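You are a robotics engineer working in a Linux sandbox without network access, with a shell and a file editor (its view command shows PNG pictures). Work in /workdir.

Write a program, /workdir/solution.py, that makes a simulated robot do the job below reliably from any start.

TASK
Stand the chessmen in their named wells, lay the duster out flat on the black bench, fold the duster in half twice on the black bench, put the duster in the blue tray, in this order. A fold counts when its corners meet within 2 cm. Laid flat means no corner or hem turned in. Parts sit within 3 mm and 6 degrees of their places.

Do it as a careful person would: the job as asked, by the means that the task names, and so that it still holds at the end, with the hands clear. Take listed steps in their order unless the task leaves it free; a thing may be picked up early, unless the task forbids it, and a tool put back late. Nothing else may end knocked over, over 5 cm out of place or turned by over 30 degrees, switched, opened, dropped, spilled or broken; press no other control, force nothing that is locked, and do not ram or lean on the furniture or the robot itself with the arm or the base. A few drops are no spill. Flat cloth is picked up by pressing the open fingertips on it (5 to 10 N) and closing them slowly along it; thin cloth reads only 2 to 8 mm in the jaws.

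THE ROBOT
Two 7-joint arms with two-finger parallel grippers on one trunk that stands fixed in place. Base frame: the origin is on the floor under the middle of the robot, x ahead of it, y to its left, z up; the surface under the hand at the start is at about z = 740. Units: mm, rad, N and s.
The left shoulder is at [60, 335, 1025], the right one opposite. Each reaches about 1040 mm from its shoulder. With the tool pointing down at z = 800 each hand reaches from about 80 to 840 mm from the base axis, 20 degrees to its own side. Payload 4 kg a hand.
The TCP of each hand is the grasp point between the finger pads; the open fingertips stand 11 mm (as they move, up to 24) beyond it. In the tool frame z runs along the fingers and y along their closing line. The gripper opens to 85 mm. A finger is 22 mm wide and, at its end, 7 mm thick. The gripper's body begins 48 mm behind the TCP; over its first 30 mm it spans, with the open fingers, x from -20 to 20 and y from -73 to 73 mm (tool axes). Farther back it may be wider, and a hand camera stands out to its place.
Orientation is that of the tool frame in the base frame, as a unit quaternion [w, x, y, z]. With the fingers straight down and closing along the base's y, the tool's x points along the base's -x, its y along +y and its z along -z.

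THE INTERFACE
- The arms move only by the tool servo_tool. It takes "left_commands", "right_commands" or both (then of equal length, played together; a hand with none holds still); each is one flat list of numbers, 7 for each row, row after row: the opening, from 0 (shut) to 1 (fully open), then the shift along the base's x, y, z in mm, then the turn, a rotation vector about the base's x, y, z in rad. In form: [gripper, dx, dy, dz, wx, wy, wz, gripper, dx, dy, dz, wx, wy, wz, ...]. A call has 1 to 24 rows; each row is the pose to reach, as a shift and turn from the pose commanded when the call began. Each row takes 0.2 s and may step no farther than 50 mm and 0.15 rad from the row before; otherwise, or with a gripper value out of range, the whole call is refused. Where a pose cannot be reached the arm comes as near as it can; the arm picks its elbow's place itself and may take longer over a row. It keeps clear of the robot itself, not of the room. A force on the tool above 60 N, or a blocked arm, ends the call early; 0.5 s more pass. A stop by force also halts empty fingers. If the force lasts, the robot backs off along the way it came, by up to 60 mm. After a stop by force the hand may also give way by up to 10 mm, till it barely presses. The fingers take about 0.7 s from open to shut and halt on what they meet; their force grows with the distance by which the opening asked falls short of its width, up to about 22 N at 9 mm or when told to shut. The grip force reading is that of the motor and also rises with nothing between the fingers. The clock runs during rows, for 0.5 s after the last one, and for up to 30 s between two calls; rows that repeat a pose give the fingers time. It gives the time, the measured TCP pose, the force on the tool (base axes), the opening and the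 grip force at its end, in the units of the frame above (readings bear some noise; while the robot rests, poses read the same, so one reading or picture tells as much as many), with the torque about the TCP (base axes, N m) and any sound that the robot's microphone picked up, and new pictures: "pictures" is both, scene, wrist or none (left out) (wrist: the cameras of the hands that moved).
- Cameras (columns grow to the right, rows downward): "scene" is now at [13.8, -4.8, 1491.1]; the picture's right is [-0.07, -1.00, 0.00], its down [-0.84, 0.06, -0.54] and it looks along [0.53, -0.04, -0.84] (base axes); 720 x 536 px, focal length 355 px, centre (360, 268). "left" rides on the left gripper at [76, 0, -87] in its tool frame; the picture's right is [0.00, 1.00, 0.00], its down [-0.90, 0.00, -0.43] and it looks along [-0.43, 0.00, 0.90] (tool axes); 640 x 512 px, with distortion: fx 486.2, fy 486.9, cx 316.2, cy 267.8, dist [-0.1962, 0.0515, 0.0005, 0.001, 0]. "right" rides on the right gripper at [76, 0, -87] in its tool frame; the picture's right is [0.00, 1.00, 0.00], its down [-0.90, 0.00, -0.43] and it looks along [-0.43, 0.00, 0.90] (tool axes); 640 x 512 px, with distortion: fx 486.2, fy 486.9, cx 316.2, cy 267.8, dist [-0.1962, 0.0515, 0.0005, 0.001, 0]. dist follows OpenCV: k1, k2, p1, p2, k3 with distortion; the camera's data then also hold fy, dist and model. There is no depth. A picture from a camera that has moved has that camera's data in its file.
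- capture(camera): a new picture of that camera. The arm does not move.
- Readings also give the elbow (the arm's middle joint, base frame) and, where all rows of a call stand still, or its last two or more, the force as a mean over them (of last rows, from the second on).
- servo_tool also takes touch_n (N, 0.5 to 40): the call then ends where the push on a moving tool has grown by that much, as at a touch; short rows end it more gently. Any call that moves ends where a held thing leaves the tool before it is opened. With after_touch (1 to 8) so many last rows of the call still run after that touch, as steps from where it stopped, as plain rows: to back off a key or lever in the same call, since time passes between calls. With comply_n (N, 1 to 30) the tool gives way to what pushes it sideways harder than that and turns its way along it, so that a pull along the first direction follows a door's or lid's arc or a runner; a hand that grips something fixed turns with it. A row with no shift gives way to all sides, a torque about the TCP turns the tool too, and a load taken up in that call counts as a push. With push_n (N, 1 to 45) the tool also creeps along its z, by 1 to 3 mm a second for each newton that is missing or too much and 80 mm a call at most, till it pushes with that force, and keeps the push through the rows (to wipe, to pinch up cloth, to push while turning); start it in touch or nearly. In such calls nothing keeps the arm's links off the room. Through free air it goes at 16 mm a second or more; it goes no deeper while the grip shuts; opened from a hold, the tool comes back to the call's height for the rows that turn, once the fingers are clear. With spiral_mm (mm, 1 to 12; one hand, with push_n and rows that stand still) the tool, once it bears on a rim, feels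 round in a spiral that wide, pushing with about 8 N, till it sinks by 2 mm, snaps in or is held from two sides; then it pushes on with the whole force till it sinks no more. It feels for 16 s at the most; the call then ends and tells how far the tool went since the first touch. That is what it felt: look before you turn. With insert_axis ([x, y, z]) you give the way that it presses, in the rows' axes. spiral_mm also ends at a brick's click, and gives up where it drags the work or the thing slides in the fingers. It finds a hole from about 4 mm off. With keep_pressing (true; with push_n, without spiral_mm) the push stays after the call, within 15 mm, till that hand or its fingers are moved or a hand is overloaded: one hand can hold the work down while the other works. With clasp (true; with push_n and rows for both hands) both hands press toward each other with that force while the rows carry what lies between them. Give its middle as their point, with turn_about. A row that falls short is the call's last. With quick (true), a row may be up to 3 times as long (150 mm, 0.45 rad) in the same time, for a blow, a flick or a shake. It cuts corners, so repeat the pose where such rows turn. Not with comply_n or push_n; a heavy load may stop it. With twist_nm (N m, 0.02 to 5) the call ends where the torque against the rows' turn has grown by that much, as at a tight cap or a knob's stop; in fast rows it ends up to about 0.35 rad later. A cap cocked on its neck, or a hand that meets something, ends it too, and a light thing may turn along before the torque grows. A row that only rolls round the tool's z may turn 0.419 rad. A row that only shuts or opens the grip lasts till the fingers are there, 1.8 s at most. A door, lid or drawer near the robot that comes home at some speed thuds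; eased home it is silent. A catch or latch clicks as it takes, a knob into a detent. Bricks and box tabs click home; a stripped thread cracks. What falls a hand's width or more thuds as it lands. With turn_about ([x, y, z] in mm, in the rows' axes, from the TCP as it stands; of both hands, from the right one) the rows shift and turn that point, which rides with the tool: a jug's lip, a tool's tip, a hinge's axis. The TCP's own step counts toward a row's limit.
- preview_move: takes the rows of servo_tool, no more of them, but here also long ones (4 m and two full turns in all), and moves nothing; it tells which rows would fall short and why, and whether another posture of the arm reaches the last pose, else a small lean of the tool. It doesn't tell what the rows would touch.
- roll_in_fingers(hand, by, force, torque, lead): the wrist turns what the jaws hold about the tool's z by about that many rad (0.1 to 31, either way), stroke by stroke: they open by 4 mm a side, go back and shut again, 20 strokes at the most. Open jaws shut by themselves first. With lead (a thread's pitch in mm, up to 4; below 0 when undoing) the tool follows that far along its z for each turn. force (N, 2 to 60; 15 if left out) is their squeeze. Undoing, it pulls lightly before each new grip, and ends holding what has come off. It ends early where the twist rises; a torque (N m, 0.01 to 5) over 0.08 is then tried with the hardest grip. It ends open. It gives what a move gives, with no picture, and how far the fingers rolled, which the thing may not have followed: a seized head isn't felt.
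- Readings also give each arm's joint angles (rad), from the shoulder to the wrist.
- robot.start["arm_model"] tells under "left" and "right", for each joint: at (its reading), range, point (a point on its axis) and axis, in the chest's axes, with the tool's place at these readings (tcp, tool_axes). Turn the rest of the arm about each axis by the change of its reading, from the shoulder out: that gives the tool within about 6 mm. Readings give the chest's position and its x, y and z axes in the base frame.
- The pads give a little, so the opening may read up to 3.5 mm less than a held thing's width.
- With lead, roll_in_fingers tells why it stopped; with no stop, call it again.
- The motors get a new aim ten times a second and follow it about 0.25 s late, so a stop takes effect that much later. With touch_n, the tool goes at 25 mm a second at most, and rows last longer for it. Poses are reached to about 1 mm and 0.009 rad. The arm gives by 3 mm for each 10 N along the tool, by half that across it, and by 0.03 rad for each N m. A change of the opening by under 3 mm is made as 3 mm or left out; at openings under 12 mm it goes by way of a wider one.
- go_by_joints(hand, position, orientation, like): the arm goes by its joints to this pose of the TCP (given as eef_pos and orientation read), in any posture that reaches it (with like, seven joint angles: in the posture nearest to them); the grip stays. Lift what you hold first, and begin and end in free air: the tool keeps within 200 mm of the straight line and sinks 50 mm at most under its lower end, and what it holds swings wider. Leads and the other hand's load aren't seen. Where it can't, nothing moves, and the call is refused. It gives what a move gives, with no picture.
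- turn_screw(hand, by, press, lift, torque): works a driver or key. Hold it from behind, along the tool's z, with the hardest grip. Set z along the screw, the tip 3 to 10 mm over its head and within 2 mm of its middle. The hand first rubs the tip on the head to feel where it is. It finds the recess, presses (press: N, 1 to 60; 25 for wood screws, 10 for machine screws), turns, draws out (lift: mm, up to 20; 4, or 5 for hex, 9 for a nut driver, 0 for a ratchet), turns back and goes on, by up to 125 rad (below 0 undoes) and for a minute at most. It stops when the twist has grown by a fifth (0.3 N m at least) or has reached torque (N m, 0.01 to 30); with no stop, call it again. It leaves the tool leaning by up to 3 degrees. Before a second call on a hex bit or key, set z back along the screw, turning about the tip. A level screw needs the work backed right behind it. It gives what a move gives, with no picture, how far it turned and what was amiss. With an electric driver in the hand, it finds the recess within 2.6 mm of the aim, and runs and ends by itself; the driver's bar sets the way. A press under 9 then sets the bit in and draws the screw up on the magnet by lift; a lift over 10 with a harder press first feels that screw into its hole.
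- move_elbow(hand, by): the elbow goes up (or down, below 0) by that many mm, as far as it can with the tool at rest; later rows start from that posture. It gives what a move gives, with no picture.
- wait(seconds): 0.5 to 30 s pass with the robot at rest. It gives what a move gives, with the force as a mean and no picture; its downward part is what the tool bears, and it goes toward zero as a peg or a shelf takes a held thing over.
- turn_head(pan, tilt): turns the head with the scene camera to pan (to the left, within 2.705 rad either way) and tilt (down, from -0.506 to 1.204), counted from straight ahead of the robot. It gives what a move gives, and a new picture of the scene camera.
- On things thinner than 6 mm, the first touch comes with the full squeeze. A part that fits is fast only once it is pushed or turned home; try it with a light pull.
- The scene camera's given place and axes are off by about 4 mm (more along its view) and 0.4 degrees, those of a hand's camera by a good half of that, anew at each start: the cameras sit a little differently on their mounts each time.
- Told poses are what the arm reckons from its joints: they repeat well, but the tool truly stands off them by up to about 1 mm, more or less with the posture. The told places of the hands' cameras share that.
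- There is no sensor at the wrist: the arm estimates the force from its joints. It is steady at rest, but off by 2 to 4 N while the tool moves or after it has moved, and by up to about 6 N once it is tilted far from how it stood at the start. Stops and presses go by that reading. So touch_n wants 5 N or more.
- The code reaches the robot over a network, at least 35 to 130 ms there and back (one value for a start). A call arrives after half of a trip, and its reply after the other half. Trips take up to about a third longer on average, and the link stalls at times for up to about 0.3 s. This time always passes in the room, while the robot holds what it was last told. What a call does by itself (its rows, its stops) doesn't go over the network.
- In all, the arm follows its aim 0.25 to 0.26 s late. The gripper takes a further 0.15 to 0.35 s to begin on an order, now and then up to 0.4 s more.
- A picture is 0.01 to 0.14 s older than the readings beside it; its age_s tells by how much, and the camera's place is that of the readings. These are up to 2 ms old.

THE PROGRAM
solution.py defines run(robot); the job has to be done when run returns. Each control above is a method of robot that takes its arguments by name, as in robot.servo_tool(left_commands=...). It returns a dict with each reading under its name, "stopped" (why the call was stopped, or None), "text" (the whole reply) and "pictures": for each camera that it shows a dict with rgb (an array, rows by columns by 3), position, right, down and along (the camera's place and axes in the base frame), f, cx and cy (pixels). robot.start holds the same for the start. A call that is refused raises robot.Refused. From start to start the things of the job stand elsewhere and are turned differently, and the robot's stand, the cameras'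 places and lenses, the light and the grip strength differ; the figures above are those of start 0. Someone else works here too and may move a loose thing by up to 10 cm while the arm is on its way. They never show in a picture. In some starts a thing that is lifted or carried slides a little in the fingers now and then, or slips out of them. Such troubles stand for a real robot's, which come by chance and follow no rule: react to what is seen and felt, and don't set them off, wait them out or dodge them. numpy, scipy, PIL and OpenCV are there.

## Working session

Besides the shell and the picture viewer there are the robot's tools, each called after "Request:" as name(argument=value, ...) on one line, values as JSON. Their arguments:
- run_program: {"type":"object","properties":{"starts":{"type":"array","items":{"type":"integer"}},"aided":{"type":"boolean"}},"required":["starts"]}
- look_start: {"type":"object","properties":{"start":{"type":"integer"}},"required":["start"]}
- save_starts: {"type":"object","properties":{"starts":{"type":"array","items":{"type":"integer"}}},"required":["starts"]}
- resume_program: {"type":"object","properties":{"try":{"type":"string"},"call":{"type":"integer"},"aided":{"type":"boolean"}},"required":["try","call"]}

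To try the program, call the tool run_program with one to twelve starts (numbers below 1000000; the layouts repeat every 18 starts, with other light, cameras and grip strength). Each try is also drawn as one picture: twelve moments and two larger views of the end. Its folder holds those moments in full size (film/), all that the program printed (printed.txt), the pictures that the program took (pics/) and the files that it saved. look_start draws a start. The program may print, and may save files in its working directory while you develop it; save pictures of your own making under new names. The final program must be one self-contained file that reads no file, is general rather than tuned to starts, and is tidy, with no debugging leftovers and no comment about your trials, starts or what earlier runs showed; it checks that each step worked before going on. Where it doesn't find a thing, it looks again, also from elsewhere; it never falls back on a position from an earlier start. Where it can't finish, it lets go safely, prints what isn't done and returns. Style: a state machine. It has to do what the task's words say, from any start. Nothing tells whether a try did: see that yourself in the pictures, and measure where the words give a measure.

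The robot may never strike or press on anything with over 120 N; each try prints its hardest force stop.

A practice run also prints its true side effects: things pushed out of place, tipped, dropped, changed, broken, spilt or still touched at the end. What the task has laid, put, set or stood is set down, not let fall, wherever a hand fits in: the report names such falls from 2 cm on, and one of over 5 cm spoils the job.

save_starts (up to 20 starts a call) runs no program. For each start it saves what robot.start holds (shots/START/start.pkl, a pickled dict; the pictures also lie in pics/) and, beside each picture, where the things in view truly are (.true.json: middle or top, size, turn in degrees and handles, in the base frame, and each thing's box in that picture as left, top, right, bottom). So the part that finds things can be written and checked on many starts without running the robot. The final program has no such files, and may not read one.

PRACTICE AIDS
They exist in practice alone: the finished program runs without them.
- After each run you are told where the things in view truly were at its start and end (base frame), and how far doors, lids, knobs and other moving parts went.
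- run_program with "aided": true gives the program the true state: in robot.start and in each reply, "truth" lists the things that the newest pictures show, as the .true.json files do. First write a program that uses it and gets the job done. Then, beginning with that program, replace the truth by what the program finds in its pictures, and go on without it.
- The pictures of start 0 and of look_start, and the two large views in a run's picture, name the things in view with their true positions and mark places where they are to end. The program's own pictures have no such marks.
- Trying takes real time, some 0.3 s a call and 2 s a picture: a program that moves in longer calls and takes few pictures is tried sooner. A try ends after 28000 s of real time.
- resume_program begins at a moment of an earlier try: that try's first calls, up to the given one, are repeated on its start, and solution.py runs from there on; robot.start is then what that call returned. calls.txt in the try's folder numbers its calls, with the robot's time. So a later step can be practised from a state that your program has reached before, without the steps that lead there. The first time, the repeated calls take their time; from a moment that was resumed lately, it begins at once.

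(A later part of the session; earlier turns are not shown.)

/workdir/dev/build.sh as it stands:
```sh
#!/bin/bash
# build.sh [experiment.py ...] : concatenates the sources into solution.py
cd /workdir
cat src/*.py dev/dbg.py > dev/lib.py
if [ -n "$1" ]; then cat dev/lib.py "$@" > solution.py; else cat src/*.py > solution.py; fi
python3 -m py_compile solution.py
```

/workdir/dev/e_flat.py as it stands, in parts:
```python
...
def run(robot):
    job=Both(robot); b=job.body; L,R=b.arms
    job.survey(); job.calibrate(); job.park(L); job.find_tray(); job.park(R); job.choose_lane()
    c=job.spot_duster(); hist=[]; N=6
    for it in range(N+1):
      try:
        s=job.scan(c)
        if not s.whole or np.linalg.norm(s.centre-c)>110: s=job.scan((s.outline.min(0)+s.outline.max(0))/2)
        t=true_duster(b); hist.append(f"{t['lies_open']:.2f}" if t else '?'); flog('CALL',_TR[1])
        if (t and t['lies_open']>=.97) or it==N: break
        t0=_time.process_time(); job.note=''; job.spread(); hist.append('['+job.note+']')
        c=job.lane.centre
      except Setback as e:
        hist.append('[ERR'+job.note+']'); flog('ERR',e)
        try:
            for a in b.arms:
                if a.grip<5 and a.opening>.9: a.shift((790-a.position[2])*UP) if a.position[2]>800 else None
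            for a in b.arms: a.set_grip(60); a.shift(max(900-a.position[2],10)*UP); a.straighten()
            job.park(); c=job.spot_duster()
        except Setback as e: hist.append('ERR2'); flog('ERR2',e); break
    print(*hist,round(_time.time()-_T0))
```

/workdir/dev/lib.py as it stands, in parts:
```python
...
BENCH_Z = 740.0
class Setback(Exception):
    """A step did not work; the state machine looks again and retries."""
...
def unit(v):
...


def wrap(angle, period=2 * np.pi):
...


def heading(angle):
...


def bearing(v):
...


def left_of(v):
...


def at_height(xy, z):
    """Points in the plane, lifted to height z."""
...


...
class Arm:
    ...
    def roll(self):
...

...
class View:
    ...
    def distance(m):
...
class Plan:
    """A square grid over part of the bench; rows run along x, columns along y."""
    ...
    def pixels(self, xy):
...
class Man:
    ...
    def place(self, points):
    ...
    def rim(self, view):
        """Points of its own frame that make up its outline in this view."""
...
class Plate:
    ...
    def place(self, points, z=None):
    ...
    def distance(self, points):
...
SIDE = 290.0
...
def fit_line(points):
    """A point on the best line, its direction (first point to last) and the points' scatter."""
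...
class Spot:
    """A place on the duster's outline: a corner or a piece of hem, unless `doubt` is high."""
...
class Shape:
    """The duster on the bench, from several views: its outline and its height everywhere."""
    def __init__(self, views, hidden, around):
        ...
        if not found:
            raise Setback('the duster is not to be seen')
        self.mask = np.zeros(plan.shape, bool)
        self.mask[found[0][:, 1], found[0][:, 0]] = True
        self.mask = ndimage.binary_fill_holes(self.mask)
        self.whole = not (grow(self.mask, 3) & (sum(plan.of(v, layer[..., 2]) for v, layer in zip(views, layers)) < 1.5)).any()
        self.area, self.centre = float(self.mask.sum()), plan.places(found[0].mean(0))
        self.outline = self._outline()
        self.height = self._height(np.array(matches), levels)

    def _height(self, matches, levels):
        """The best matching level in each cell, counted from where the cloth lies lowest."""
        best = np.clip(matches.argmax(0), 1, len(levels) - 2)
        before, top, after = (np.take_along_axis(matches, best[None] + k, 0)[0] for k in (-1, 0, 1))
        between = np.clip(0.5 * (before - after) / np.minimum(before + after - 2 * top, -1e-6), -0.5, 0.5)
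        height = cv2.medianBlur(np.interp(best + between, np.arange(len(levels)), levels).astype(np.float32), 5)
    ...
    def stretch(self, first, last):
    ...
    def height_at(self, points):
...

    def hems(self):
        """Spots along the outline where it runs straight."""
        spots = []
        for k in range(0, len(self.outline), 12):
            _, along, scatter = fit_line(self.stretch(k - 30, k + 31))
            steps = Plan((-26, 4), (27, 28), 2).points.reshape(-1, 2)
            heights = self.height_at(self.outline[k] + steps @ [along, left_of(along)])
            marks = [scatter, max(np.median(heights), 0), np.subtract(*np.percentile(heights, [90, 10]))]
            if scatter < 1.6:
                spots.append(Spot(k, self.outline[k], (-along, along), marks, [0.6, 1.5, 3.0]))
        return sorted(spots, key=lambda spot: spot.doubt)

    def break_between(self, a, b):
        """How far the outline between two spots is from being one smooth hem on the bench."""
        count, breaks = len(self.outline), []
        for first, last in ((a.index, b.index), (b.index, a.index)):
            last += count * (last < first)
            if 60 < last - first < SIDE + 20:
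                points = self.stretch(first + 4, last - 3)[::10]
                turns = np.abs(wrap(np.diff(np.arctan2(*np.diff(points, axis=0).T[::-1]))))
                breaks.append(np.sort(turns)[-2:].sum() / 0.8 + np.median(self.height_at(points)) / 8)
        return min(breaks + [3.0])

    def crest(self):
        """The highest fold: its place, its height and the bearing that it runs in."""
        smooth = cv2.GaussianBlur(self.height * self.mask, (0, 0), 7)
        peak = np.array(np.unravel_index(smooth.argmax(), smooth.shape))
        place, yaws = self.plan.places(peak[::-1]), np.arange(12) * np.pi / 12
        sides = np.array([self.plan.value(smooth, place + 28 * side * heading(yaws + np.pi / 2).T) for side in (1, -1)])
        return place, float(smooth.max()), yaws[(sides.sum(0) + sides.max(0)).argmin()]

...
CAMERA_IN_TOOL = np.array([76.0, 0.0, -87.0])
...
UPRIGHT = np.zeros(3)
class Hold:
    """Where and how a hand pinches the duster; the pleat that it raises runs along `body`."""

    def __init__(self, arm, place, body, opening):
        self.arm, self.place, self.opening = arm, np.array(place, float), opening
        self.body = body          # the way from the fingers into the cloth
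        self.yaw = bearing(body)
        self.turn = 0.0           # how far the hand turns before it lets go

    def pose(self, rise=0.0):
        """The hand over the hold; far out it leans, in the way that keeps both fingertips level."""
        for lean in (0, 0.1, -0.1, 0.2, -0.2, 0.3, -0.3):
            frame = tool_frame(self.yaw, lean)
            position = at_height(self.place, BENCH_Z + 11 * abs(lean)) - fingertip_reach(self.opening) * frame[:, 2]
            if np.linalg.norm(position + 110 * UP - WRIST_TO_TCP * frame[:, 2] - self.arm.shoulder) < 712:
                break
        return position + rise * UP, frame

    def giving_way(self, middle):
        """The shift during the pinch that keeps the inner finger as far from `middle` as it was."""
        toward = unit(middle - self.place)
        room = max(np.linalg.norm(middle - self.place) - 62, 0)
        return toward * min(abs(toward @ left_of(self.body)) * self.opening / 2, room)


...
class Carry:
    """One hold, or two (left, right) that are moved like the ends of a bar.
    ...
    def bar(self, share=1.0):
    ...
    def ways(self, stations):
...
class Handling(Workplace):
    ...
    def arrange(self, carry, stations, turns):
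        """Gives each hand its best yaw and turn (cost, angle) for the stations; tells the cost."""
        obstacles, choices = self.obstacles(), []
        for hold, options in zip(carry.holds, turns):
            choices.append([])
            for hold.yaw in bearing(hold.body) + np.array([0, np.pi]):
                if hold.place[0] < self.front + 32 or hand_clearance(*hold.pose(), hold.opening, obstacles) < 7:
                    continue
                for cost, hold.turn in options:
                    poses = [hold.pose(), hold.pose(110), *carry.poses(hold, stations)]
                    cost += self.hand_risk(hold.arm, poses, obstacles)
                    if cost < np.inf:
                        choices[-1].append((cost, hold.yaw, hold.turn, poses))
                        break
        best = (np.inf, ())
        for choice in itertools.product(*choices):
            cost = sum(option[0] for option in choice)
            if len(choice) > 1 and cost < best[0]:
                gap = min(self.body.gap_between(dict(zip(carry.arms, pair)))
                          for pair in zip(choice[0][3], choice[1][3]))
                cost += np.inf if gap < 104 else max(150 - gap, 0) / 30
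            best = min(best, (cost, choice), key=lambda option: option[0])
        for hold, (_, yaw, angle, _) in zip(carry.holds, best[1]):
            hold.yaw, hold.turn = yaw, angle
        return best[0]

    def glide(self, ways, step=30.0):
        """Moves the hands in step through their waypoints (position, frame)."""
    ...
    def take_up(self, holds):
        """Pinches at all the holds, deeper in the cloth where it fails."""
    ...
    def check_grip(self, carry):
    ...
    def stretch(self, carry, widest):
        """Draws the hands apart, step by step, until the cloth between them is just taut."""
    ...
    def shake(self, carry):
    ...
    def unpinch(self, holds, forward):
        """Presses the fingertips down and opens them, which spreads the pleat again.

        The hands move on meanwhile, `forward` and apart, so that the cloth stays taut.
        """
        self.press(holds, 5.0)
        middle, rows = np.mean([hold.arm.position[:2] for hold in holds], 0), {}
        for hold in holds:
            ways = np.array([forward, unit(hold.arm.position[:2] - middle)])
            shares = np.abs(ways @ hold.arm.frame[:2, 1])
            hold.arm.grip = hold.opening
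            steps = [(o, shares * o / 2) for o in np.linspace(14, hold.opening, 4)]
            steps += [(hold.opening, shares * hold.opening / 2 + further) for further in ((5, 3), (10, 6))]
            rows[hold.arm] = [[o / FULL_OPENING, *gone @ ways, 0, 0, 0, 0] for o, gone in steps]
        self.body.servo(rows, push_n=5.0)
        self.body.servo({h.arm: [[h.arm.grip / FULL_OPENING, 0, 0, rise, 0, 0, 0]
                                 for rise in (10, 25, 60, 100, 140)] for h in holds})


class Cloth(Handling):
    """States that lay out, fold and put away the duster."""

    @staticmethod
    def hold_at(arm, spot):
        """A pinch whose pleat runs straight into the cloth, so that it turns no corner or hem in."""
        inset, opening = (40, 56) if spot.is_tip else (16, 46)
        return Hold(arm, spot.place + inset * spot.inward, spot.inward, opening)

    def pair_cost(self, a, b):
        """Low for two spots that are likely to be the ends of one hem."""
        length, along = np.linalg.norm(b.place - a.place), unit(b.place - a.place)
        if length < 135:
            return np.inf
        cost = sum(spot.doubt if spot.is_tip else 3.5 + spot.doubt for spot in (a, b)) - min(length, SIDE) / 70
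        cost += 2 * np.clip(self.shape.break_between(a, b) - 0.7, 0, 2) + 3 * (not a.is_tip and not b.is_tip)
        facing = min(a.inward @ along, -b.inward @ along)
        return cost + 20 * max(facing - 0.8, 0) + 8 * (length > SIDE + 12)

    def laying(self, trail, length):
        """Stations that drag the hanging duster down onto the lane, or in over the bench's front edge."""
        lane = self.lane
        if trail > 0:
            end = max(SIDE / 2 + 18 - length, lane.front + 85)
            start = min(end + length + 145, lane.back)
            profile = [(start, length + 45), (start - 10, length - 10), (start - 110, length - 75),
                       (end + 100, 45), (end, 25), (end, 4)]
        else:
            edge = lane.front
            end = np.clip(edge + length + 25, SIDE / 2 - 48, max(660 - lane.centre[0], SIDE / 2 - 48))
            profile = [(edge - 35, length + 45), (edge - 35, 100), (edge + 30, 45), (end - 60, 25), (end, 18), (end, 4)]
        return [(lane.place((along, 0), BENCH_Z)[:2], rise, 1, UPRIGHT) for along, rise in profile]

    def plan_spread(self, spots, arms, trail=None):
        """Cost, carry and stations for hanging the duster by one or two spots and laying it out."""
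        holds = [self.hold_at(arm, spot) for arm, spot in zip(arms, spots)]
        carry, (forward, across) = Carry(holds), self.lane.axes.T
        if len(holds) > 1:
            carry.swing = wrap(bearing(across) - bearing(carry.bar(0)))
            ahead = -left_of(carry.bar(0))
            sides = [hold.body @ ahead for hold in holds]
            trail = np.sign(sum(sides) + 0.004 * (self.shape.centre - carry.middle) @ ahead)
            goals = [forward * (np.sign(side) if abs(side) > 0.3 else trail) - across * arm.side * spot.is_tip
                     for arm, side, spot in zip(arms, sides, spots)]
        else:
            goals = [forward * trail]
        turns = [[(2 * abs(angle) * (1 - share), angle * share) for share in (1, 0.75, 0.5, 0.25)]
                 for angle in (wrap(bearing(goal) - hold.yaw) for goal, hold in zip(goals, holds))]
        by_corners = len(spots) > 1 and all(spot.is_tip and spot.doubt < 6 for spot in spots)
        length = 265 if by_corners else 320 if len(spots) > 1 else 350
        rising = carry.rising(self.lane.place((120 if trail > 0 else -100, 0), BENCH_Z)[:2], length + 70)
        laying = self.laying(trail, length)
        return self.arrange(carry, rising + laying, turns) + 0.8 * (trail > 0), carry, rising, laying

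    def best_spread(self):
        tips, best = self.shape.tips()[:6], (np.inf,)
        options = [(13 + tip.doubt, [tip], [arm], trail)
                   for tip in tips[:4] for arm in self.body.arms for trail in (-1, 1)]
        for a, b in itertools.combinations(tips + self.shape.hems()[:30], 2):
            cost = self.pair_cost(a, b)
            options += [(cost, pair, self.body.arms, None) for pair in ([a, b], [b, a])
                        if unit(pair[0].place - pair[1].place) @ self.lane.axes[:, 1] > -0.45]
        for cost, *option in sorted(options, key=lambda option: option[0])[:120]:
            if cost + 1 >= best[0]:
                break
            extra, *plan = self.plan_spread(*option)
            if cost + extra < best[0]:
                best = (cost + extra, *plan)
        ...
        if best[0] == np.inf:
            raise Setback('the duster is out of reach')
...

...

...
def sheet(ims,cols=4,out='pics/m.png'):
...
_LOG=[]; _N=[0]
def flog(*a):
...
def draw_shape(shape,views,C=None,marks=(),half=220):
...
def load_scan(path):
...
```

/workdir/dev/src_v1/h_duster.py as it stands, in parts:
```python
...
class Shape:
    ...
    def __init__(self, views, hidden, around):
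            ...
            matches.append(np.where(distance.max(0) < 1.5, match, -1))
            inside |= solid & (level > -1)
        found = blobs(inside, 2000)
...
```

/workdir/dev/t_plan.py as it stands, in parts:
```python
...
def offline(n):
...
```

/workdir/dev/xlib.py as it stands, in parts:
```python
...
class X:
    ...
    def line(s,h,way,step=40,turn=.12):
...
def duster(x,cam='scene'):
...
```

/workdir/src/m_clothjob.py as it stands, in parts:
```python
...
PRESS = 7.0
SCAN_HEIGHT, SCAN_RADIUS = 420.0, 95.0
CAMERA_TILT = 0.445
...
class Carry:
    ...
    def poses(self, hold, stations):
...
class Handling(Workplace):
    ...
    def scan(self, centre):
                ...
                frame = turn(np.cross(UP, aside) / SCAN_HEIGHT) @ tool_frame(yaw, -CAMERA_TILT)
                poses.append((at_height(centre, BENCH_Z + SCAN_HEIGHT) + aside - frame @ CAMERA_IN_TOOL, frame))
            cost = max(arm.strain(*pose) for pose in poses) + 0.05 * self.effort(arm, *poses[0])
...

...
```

```bash
cd /workdir && python3 - <<'EOF'
p='src/h_duster.py'; s=open(p).read()
s=s.replace('''        self.height = self._height(np.array(matches), levels)
''','''        self.height = self._height(np.array(matches), levels)
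        chords = np.roll(self.outline, -6, 0) - np.roll(self.outline, 6, 0)
        bearings = np.arctan2(chords[:, 1], chords[:, 0])
        self.bend = wrap(np.roll(bearings, -6) - np.roll(bearings, 6))
        self.inward = heading(bearings + np.pi / 2).T
        self.rim = np.median([self.height_at(self.outline + depth * self.inward) for depth in (4, 8, 12)], 0)
''')
old=s[s.index("    def hems(self):"):s.index("    def crest(self):")]
new='''    def hems(self):
        """Spots along the outline where it runs straight and low."""
        spots, steps = [], Plan((-18, 4), (19, 44), 2).points.reshape(-1, 2)
        for k in range(0, len(self.outline), 10):
            _, along, scatter = fit_line(self.stretch(k - 16, k + 17))
            heights = self.height_at(self.outline[k] + steps @ [along, left_of(along)])
            marks = [scatter, max(np.median(heights), 0), np.subtract(*np.percentile(heights, [90, 10]))]
            if scatter < 1.0 and self.rim[k] < 6:
                spots.append(Spot(k, self.outline[k], (-along, along), marks, [0.6, 2.5, 5.0]))
        return spots

    def joined(self, a, b):
        """Whether one smooth, low hem runs counter-clockwise from spot `a` to spot `b`."""
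        length = (b.index - a.index) % len(self.outline)
        between = (a.index + np.arange(16 * a.is_tip, length - 16 * b.is_tip)) % len(self.outline)
        return 40 < length < SIDE + 20 and np.abs(self.bend[between]).max() < 0.3 and np.median(self.rim[between]) < 3.2

    def folds_facing(self, way):
        """How many millimetres of the outline are folds that face this way or the opposite one."""
        return np.sum(np.clip((self.rim - 2) / 3, 0, 1) * (self.inward @ way) ** 4)

'''
s=s.replace(old,new)
open(p,'w').write(s)

p='src/m_clothjob.py'; s=open(p).read()
s=s.replace('''    """Where and how a hand pinches the duster; the pleat that it raises runs along `body`."""

    def __init__(self, arm, place, body, opening):
        self.arm, self.place, self.opening = arm, np.array(place, float), opening
        self.body = body          # the way from the fingers into the cloth
        self.yaw = bearing(body)
''','''    """Where and how a hand pinches the duster."""

    def __init__(self, arm, place, body, opening, pleat=None):
        self.arm, self.place, self.opening = arm, np.array(place, float), opening
        self.body = body          # the way from the fingers into the cloth
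        self.pleat = body if pleat is None else pleat
        self.yaw = bearing(self.pleat)
''')
s=s.replace("abs(toward @ left_of(self.body))","abs(toward @ left_of(self.pleat))")
s=s.replace("for hold.yaw in bearing(hold.body) + np.array([0, np.pi]):","for hold.yaw in bearing(hold.pleat) + np.array([0, np.pi]):")
s=s.replace("for further in ((5, 3), (10, 6))]","for further in ((7, 2), (14, 4), (21, 6))]")
old=s[s.index("class Cloth(Handling):"):]
new='''class Cloth(Handling):
    """States that lay out, fold and put away the duster."""

    def __init__(self, robot):
        super().__init__(robot)
        self.last_area = 0.0

    @staticmethod
    def hold_at(arm, spot, hem=None):
        """A pinch near a spot. Its pleat runs along the `hem` that the hands share, else into the cloth."""
        if hem is None:
            inset, opening = (40, 56) if spot.is_tip else (16, 46)
            return Hold(arm, spot.place + inset * spot.inward, spot.inward, opening)
        across = left_of(hem) * np.sign(left_of(hem) @ spot.inward)
        return Hold(arm, spot.place + 31 * across + 16 * spot.is_tip * hem, spot.inward, 44, hem)

    def pair_cost(self, a, b, corners):
        """Low for two spots, `b` counter-clockwise from `a`, that are likely to lie on one hem."""
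        shape, length, along = self.shape, np.linalg.norm(b.place - a.place), unit(b.place - a.place)
        if length < 120:
            return np.inf
        cost = sum(min(spot.doubt, 3.5 + 0.3 * spot.doubt) for spot in (a, b))
        if shape.joined(a, b):
            cost += 2 * (2 - a.is_tip - b.is_tip) - length / 45
        elif a.is_tip and b.is_tip and not shape.joined(b, a):
            facing = min(a.inward @ along, -b.inward @ along)
            cost += 4 - min(length, SIDE) / 70 + 20 * max(facing - 0.8, 0) + 8 * (length > SIDE + 12)
        elif not (a.is_tip or b.is_tip) and any(shape.joined(a, c) and shape.joined(c, b) for c in corners):
            cost += 10 - length / 70
        else:
            return np.inf
        if shape.area > 0.7 * SIDE ** 2:
            as_before = abs(along @ self.lane.axes[:, 1]) > 0.7 and shape.area < self.last_area + 0.02 * SIDE ** 2
            cost += shape.folds_facing(along) / 40 + 6 * as_before
        return cost

    def laying(self, trail, length):
        """Stations that drag the hanging duster down onto the lane, or in over the bench's front edge."""
        lane = self.lane
        if trail > 0:
            end = max(SIDE / 2 + 18 - length, lane.front + 95)
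            start = min(end + length + 145, lane.back)
            profile = [(start, length + 45), (start - 10, length - 10), (start - 110, length - 75),
                       (end + 100, 45), (end - 12, 22), (end, 4)]
        else:
            edge = lane.front
            end = np.clip(edge + length + 25, SIDE / 2 - 62, max(650 - lane.centre[0], SIDE / 2 - 62))
            profile = [(edge - 35, length + 45), (edge - 35, 100), (edge + 30, 45), (end - 50, 28),
                       (end + 12, 22), (end, 4)]
        return [(lane.place((along, 0), BENCH_Z)[:2], rise, 1, UPRIGHT) for along, rise in profile]

    def plan_spread(self, spots, arms, trail=None):
        """Cost, carry and stations for hanging the duster by one or two spots and laying it out."""
        a, b = spots[0], spots[-1]
        hems = [a.hems[1], b.hems[0]] if self.shape.joined(a, b) else [None, None]
        holds = sorted(map(self.hold_at, arms, spots, hems), key=lambda hold: -hold.arm.side)
        carry, (forward, across) = Carry(holds), self.lane.axes.T
        if len(holds) > 1:
            carry.swing = wrap(bearing(across) - bearing(carry.bar(0)))
            ahead = -left_of(carry.bar(0))
            sides = [hold.body @ ahead for hold in holds]
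            trail = np.sign(sum(sides) + 0.004 * (self.shape.centre - carry.middle) @ ahead)
            tips = {arm: spot.is_tip for arm, spot in zip(arms, spots)}
            goals = [forward * (np.sign(side) if abs(side) > 0.3 else trail) - across * hold.arm.side * tips[hold.arm]
                     for hold, side in zip(holds, sides)]
            angles = [carry.swing if hems[0] is not None else wrap(bearing(goal) - hold.yaw)
                      for goal, hold in zip(goals, holds)]
        else:
            angles = [wrap(bearing(forward * trail) - holds[0].yaw)]
        turns = [[(2 * abs(angle) * (1 - share), angle * share) for share in (1, 0.75, 0.5, 0.25)] for angle in angles]
        by_corners = len(spots) > 1 and all(spot.is_tip and spot.doubt < 6 for spot in spots)
        length = 255 if by_corners else 310 if len(spots) > 1 else 350
        rising = carry.rising(self.lane.place((120 if trail > 0 else -100, 0), BENCH_Z)[:2], length + 70)
        laying = self.laying(trail, length)
        return self.arrange(carry, rising + laying, turns) + 0.8 * (trail > 0), carry, rising, laying

    def best_spread(self):
        tips, best = self.shape.tips()[:7], (np.inf,)
        corners = [tip for tip in tips if tip.doubt < 4]
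        options = [(14 + min(tip.doubt, 3.5 + 0.3 * tip.doubt) + 15 * max(self.shape.area / SIDE ** 2 - 0.45, 0),
                    [tip], [arm], trail) for tip in tips[:4] for arm in self.body.arms for trail in (-1, 1)]
        for a, b in itertools.permutations(tips + self.shape.hems(), 2):
            cost = self.pair_cost(a, b, corners)
            options += [(cost, [a, b], arms, None) for arms in (self.body.arms, self.body.arms[::-1])
                        if cost < np.inf and arms[0].side * unit(a.place - b.place) @ self.lane.axes[:, 1] > -0.45]
        for count, (cost, *option) in enumerate(sorted(options, key=lambda option: option[0])):
            if cost + 1 >= best[0]:
                break
            if count > 60 and len(option[0]) > 1 and not all(spot.is_tip for spot in option[0]) and count % 5:
                continue
            extra, *plan = self.plan_spread(*option)
            if cost + extra < best[0]:
                best = (cost + extra, *plan)
                self.note=''.join('c' if p.is_tip else 'h' for p in option[0])+('-' if plan[2][0][0][0]<plan[2][-1][0][0] else '+'); self.note=self.note.upper() if self.shape.joined(option[0][0],option[0][-1]) else self.note; said=(cost,extra,self.note,*[(p.place.round().tolist(),round(p.doubt,1)) for p in option[0]]) #DBG
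        if best[0] == np.inf:
            raise Setback('the duster is out of reach')
        flog(' spread',*said) #DBG
        return best[1:]

    def spread(self):
        """Hangs the duster by the best spots that show, and drags it out over the lane."""
        carry, rising, laying = self.best_spread()
        self.last_area = self.shape.area
        self.take_up(carry.holds)
        carry.width = np.linalg.norm(carry.holds[0].place - carry.holds[-1].place)
        self.glide(carry.ways(rising), 40)
        self.check_grip(carry)
        if len(carry.holds) > 1:
            self.stretch(carry, 300)
            self.glide(carry.ways(rising[-1:]))
        self.shake(carry)
        self.glide(carry.ways(laying), 28)
        self.unpinch(carry.holds, unit(laying[-1][0] - laying[0][0]))
        self.note+=f'{carry.width:.0f}' #DBG
'''
s=s.replace(old,new)
open(p,'w').write(s)
EOF
dev/build.sh dev/e_flat.py
cat > dev/t_plan2.py <<'EOF'
from t_plan import *
import lib
lib._LOG[0]=open('/dev/null','w')
ims=[]
for a in sys.argv[1:]:
    run,ks=a.split(':'); n=int(run.split('start')[1])%18; job=offline(n)
    for k in ks.split(','):
        views,hidden,c,t=load_scan(f'runs/{run}/scan{int(k):02d}.pkl'); s=job.shape=Shape(views,hidden,c); t0=time.time()
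        im=draw_shape(s,views)[:440].copy(); p=Plan(s.centre-220,s.centre+220.5,1.); Q=lambda q:tuple(int(v) for v in np.array([440,440])-np.round(p.pixels(q)))
        for q,r,b in zip(s.outline,s.rim,s.bend): cv2.circle(im,Q(q),1,(255,0,255) if abs(b)>.3 else (0,0,255) if r<3.2 else (255,0,0),-1)
        try:
            carry,_,_=job.best_spread()
            for h in carry.holds:
                cl=left_of(h.pleat); cv2.line(im,Q(h.place-cl*h.opening/2),Q(h.place+cl*h.opening/2),(0,160,0) if h.arm.side>0 else (0,0,0),4)
        except Setback as e: job.note='none'
        cv2.putText(im,f'{n}/{k} {job.note} {time.time()-t0:.1f}s',(3,18),0,.7,(255,255,255),2); ims.append(cv2.resize(im,None,fx=.68,fy=.68,interpolation=cv2.INTER_AREA))
sheet(ims,5)
EOF
PYTHONPATH=dev python3 dev/t_plan2.py 033_start0:1,2,4,7,9 033_start10:1,3,5,9,11 033_start14:1,3,5,7,9 033_start2:3,5,7,8 033_start6:3
```

```text
Traceback (most recent call last):
  File "/workdir/dev/t_plan2.py", line 1, in <module>
    from t_plan import *
  File "/workdir/dev/t_plan.py", line 2, in <module>
    import lib
  File "/workdir/dev/lib.py", line 8, in <module>
    import cv2
ModuleNotFoundError: No module named 'cv2'
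```

View /workdir/pics/m.png

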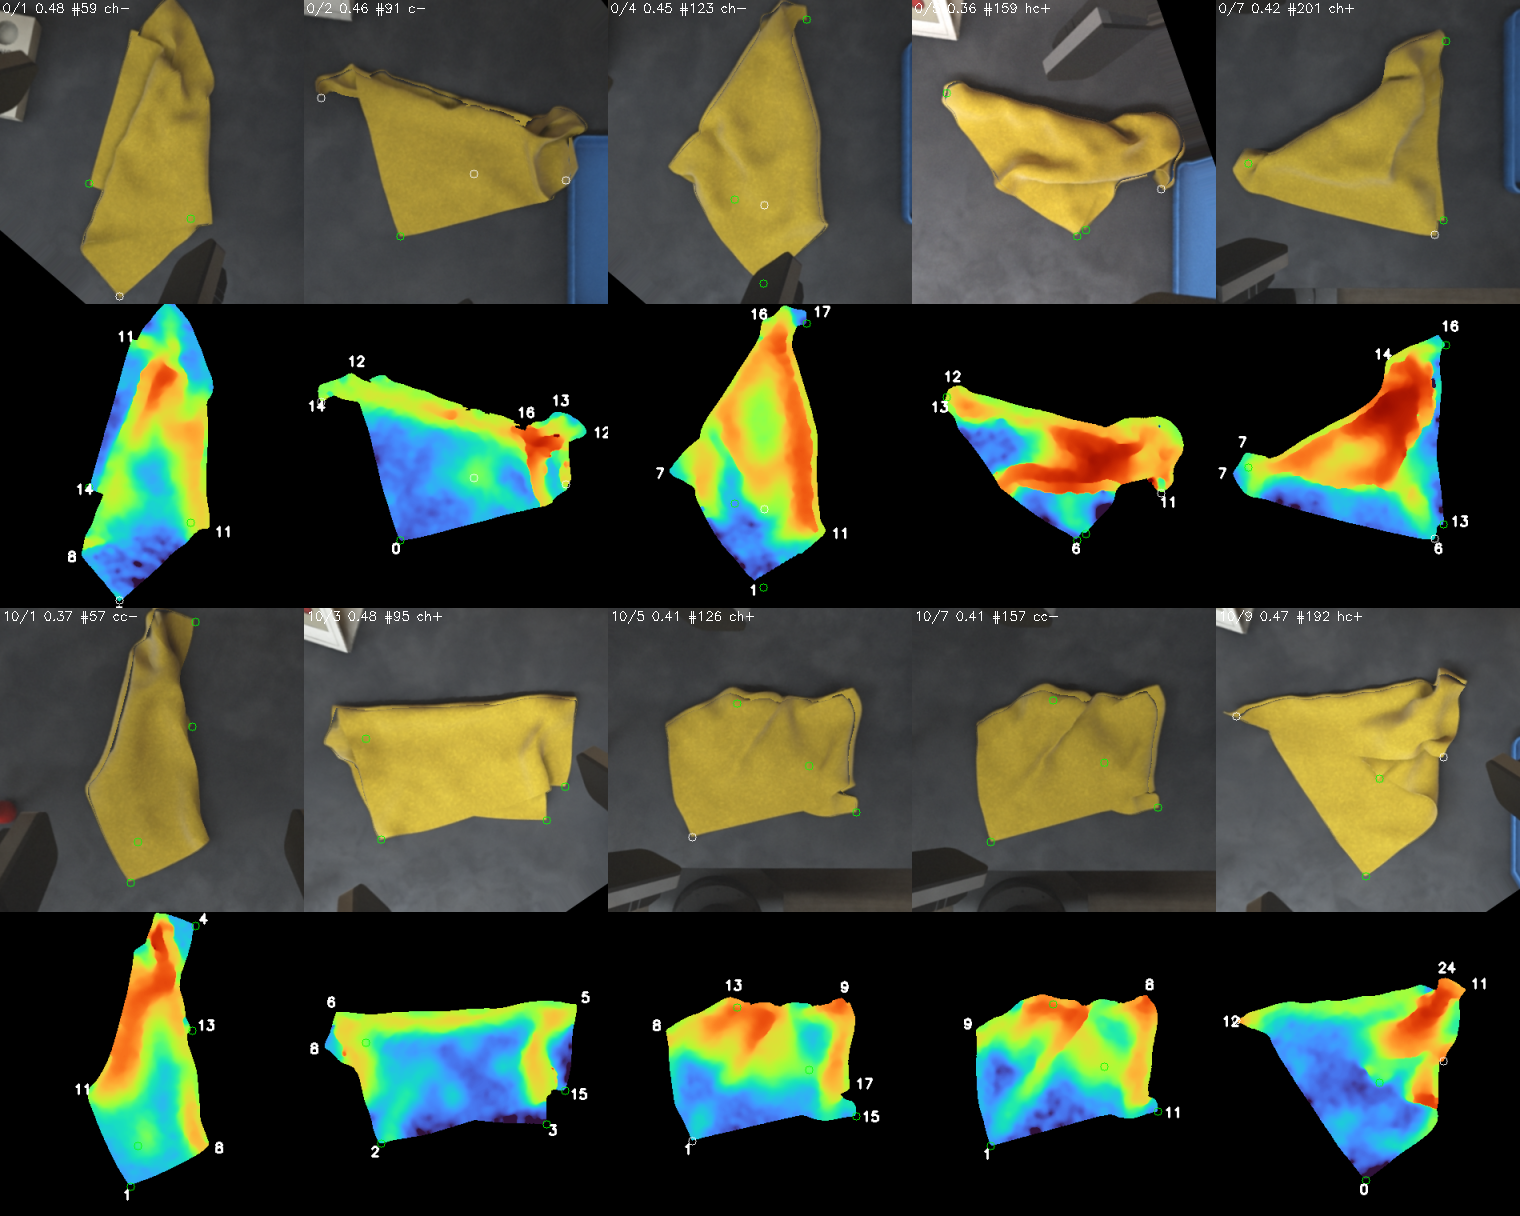

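```bash
cd /workdir && python3 dev/t_plan2.py 033_start0:1,2,4,7,9 033_start10:1,3,5,9,11 033_start14:1,3,5,7,9 033_start2:3,5,7,8 033_start6:3 && echo ok
```

```text
ok
```

View /workdir/pics/m.png

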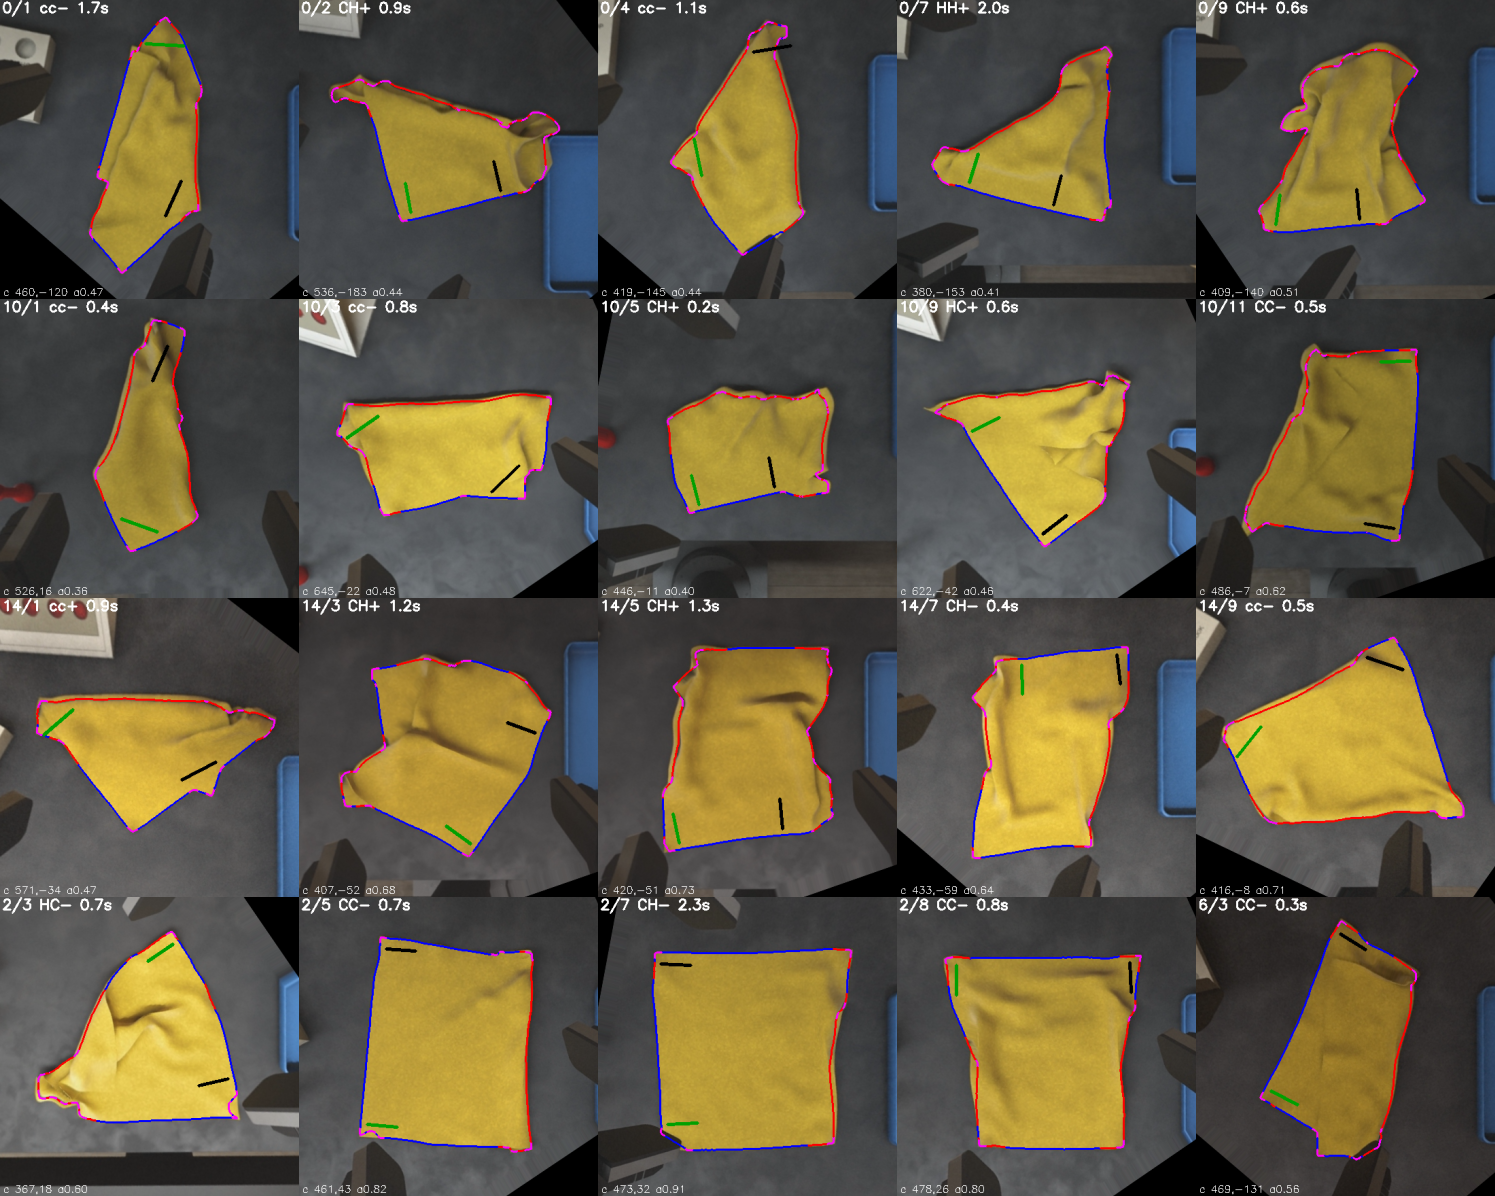

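```bash
cd /workdir && python3 - <<'EOF'
p='src/h_duster.py'; s=open(p).read()
s=s.replace("inside |= solid & (level > -1)","inside |= (distance.max(0) <= 0) & (count > 0.5 + (level > 2)) & (level > -1)")
open(p,'w').write(s)
p='src/m_clothjob.py'; s=open(p).read()
s=s.replace("poses.append((at_height(centre, BENCH_Z + SCAN_HEIGHT) + aside - frame @ CAMERA_IN_TOOL, frame))",
"eye = at_height(centre - 45 * heading(yaw), BENCH_Z + SCAN_HEIGHT) + aside\n                poses.append((eye - frame @ CAMERA_IN_TOOL, frame))")
s=s.replace("SCAN_HEIGHT, SCAN_RADIUS = 420.0, 95.0","SCAN_HEIGHT, SCAN_RADIUS = 430.0, 95.0")
open(p,'w').write(s)
p='dev/e_flat.py'; s=open(p).read()
s=s.replace("N=6","N=8").replace("if (t and t['lies_open']>=.97) or it==N: break","if it==N: break")
open(p,'w').write(s)
EOF
dev/build.sh dev/e_flat.py
```

```text
(no output)
```

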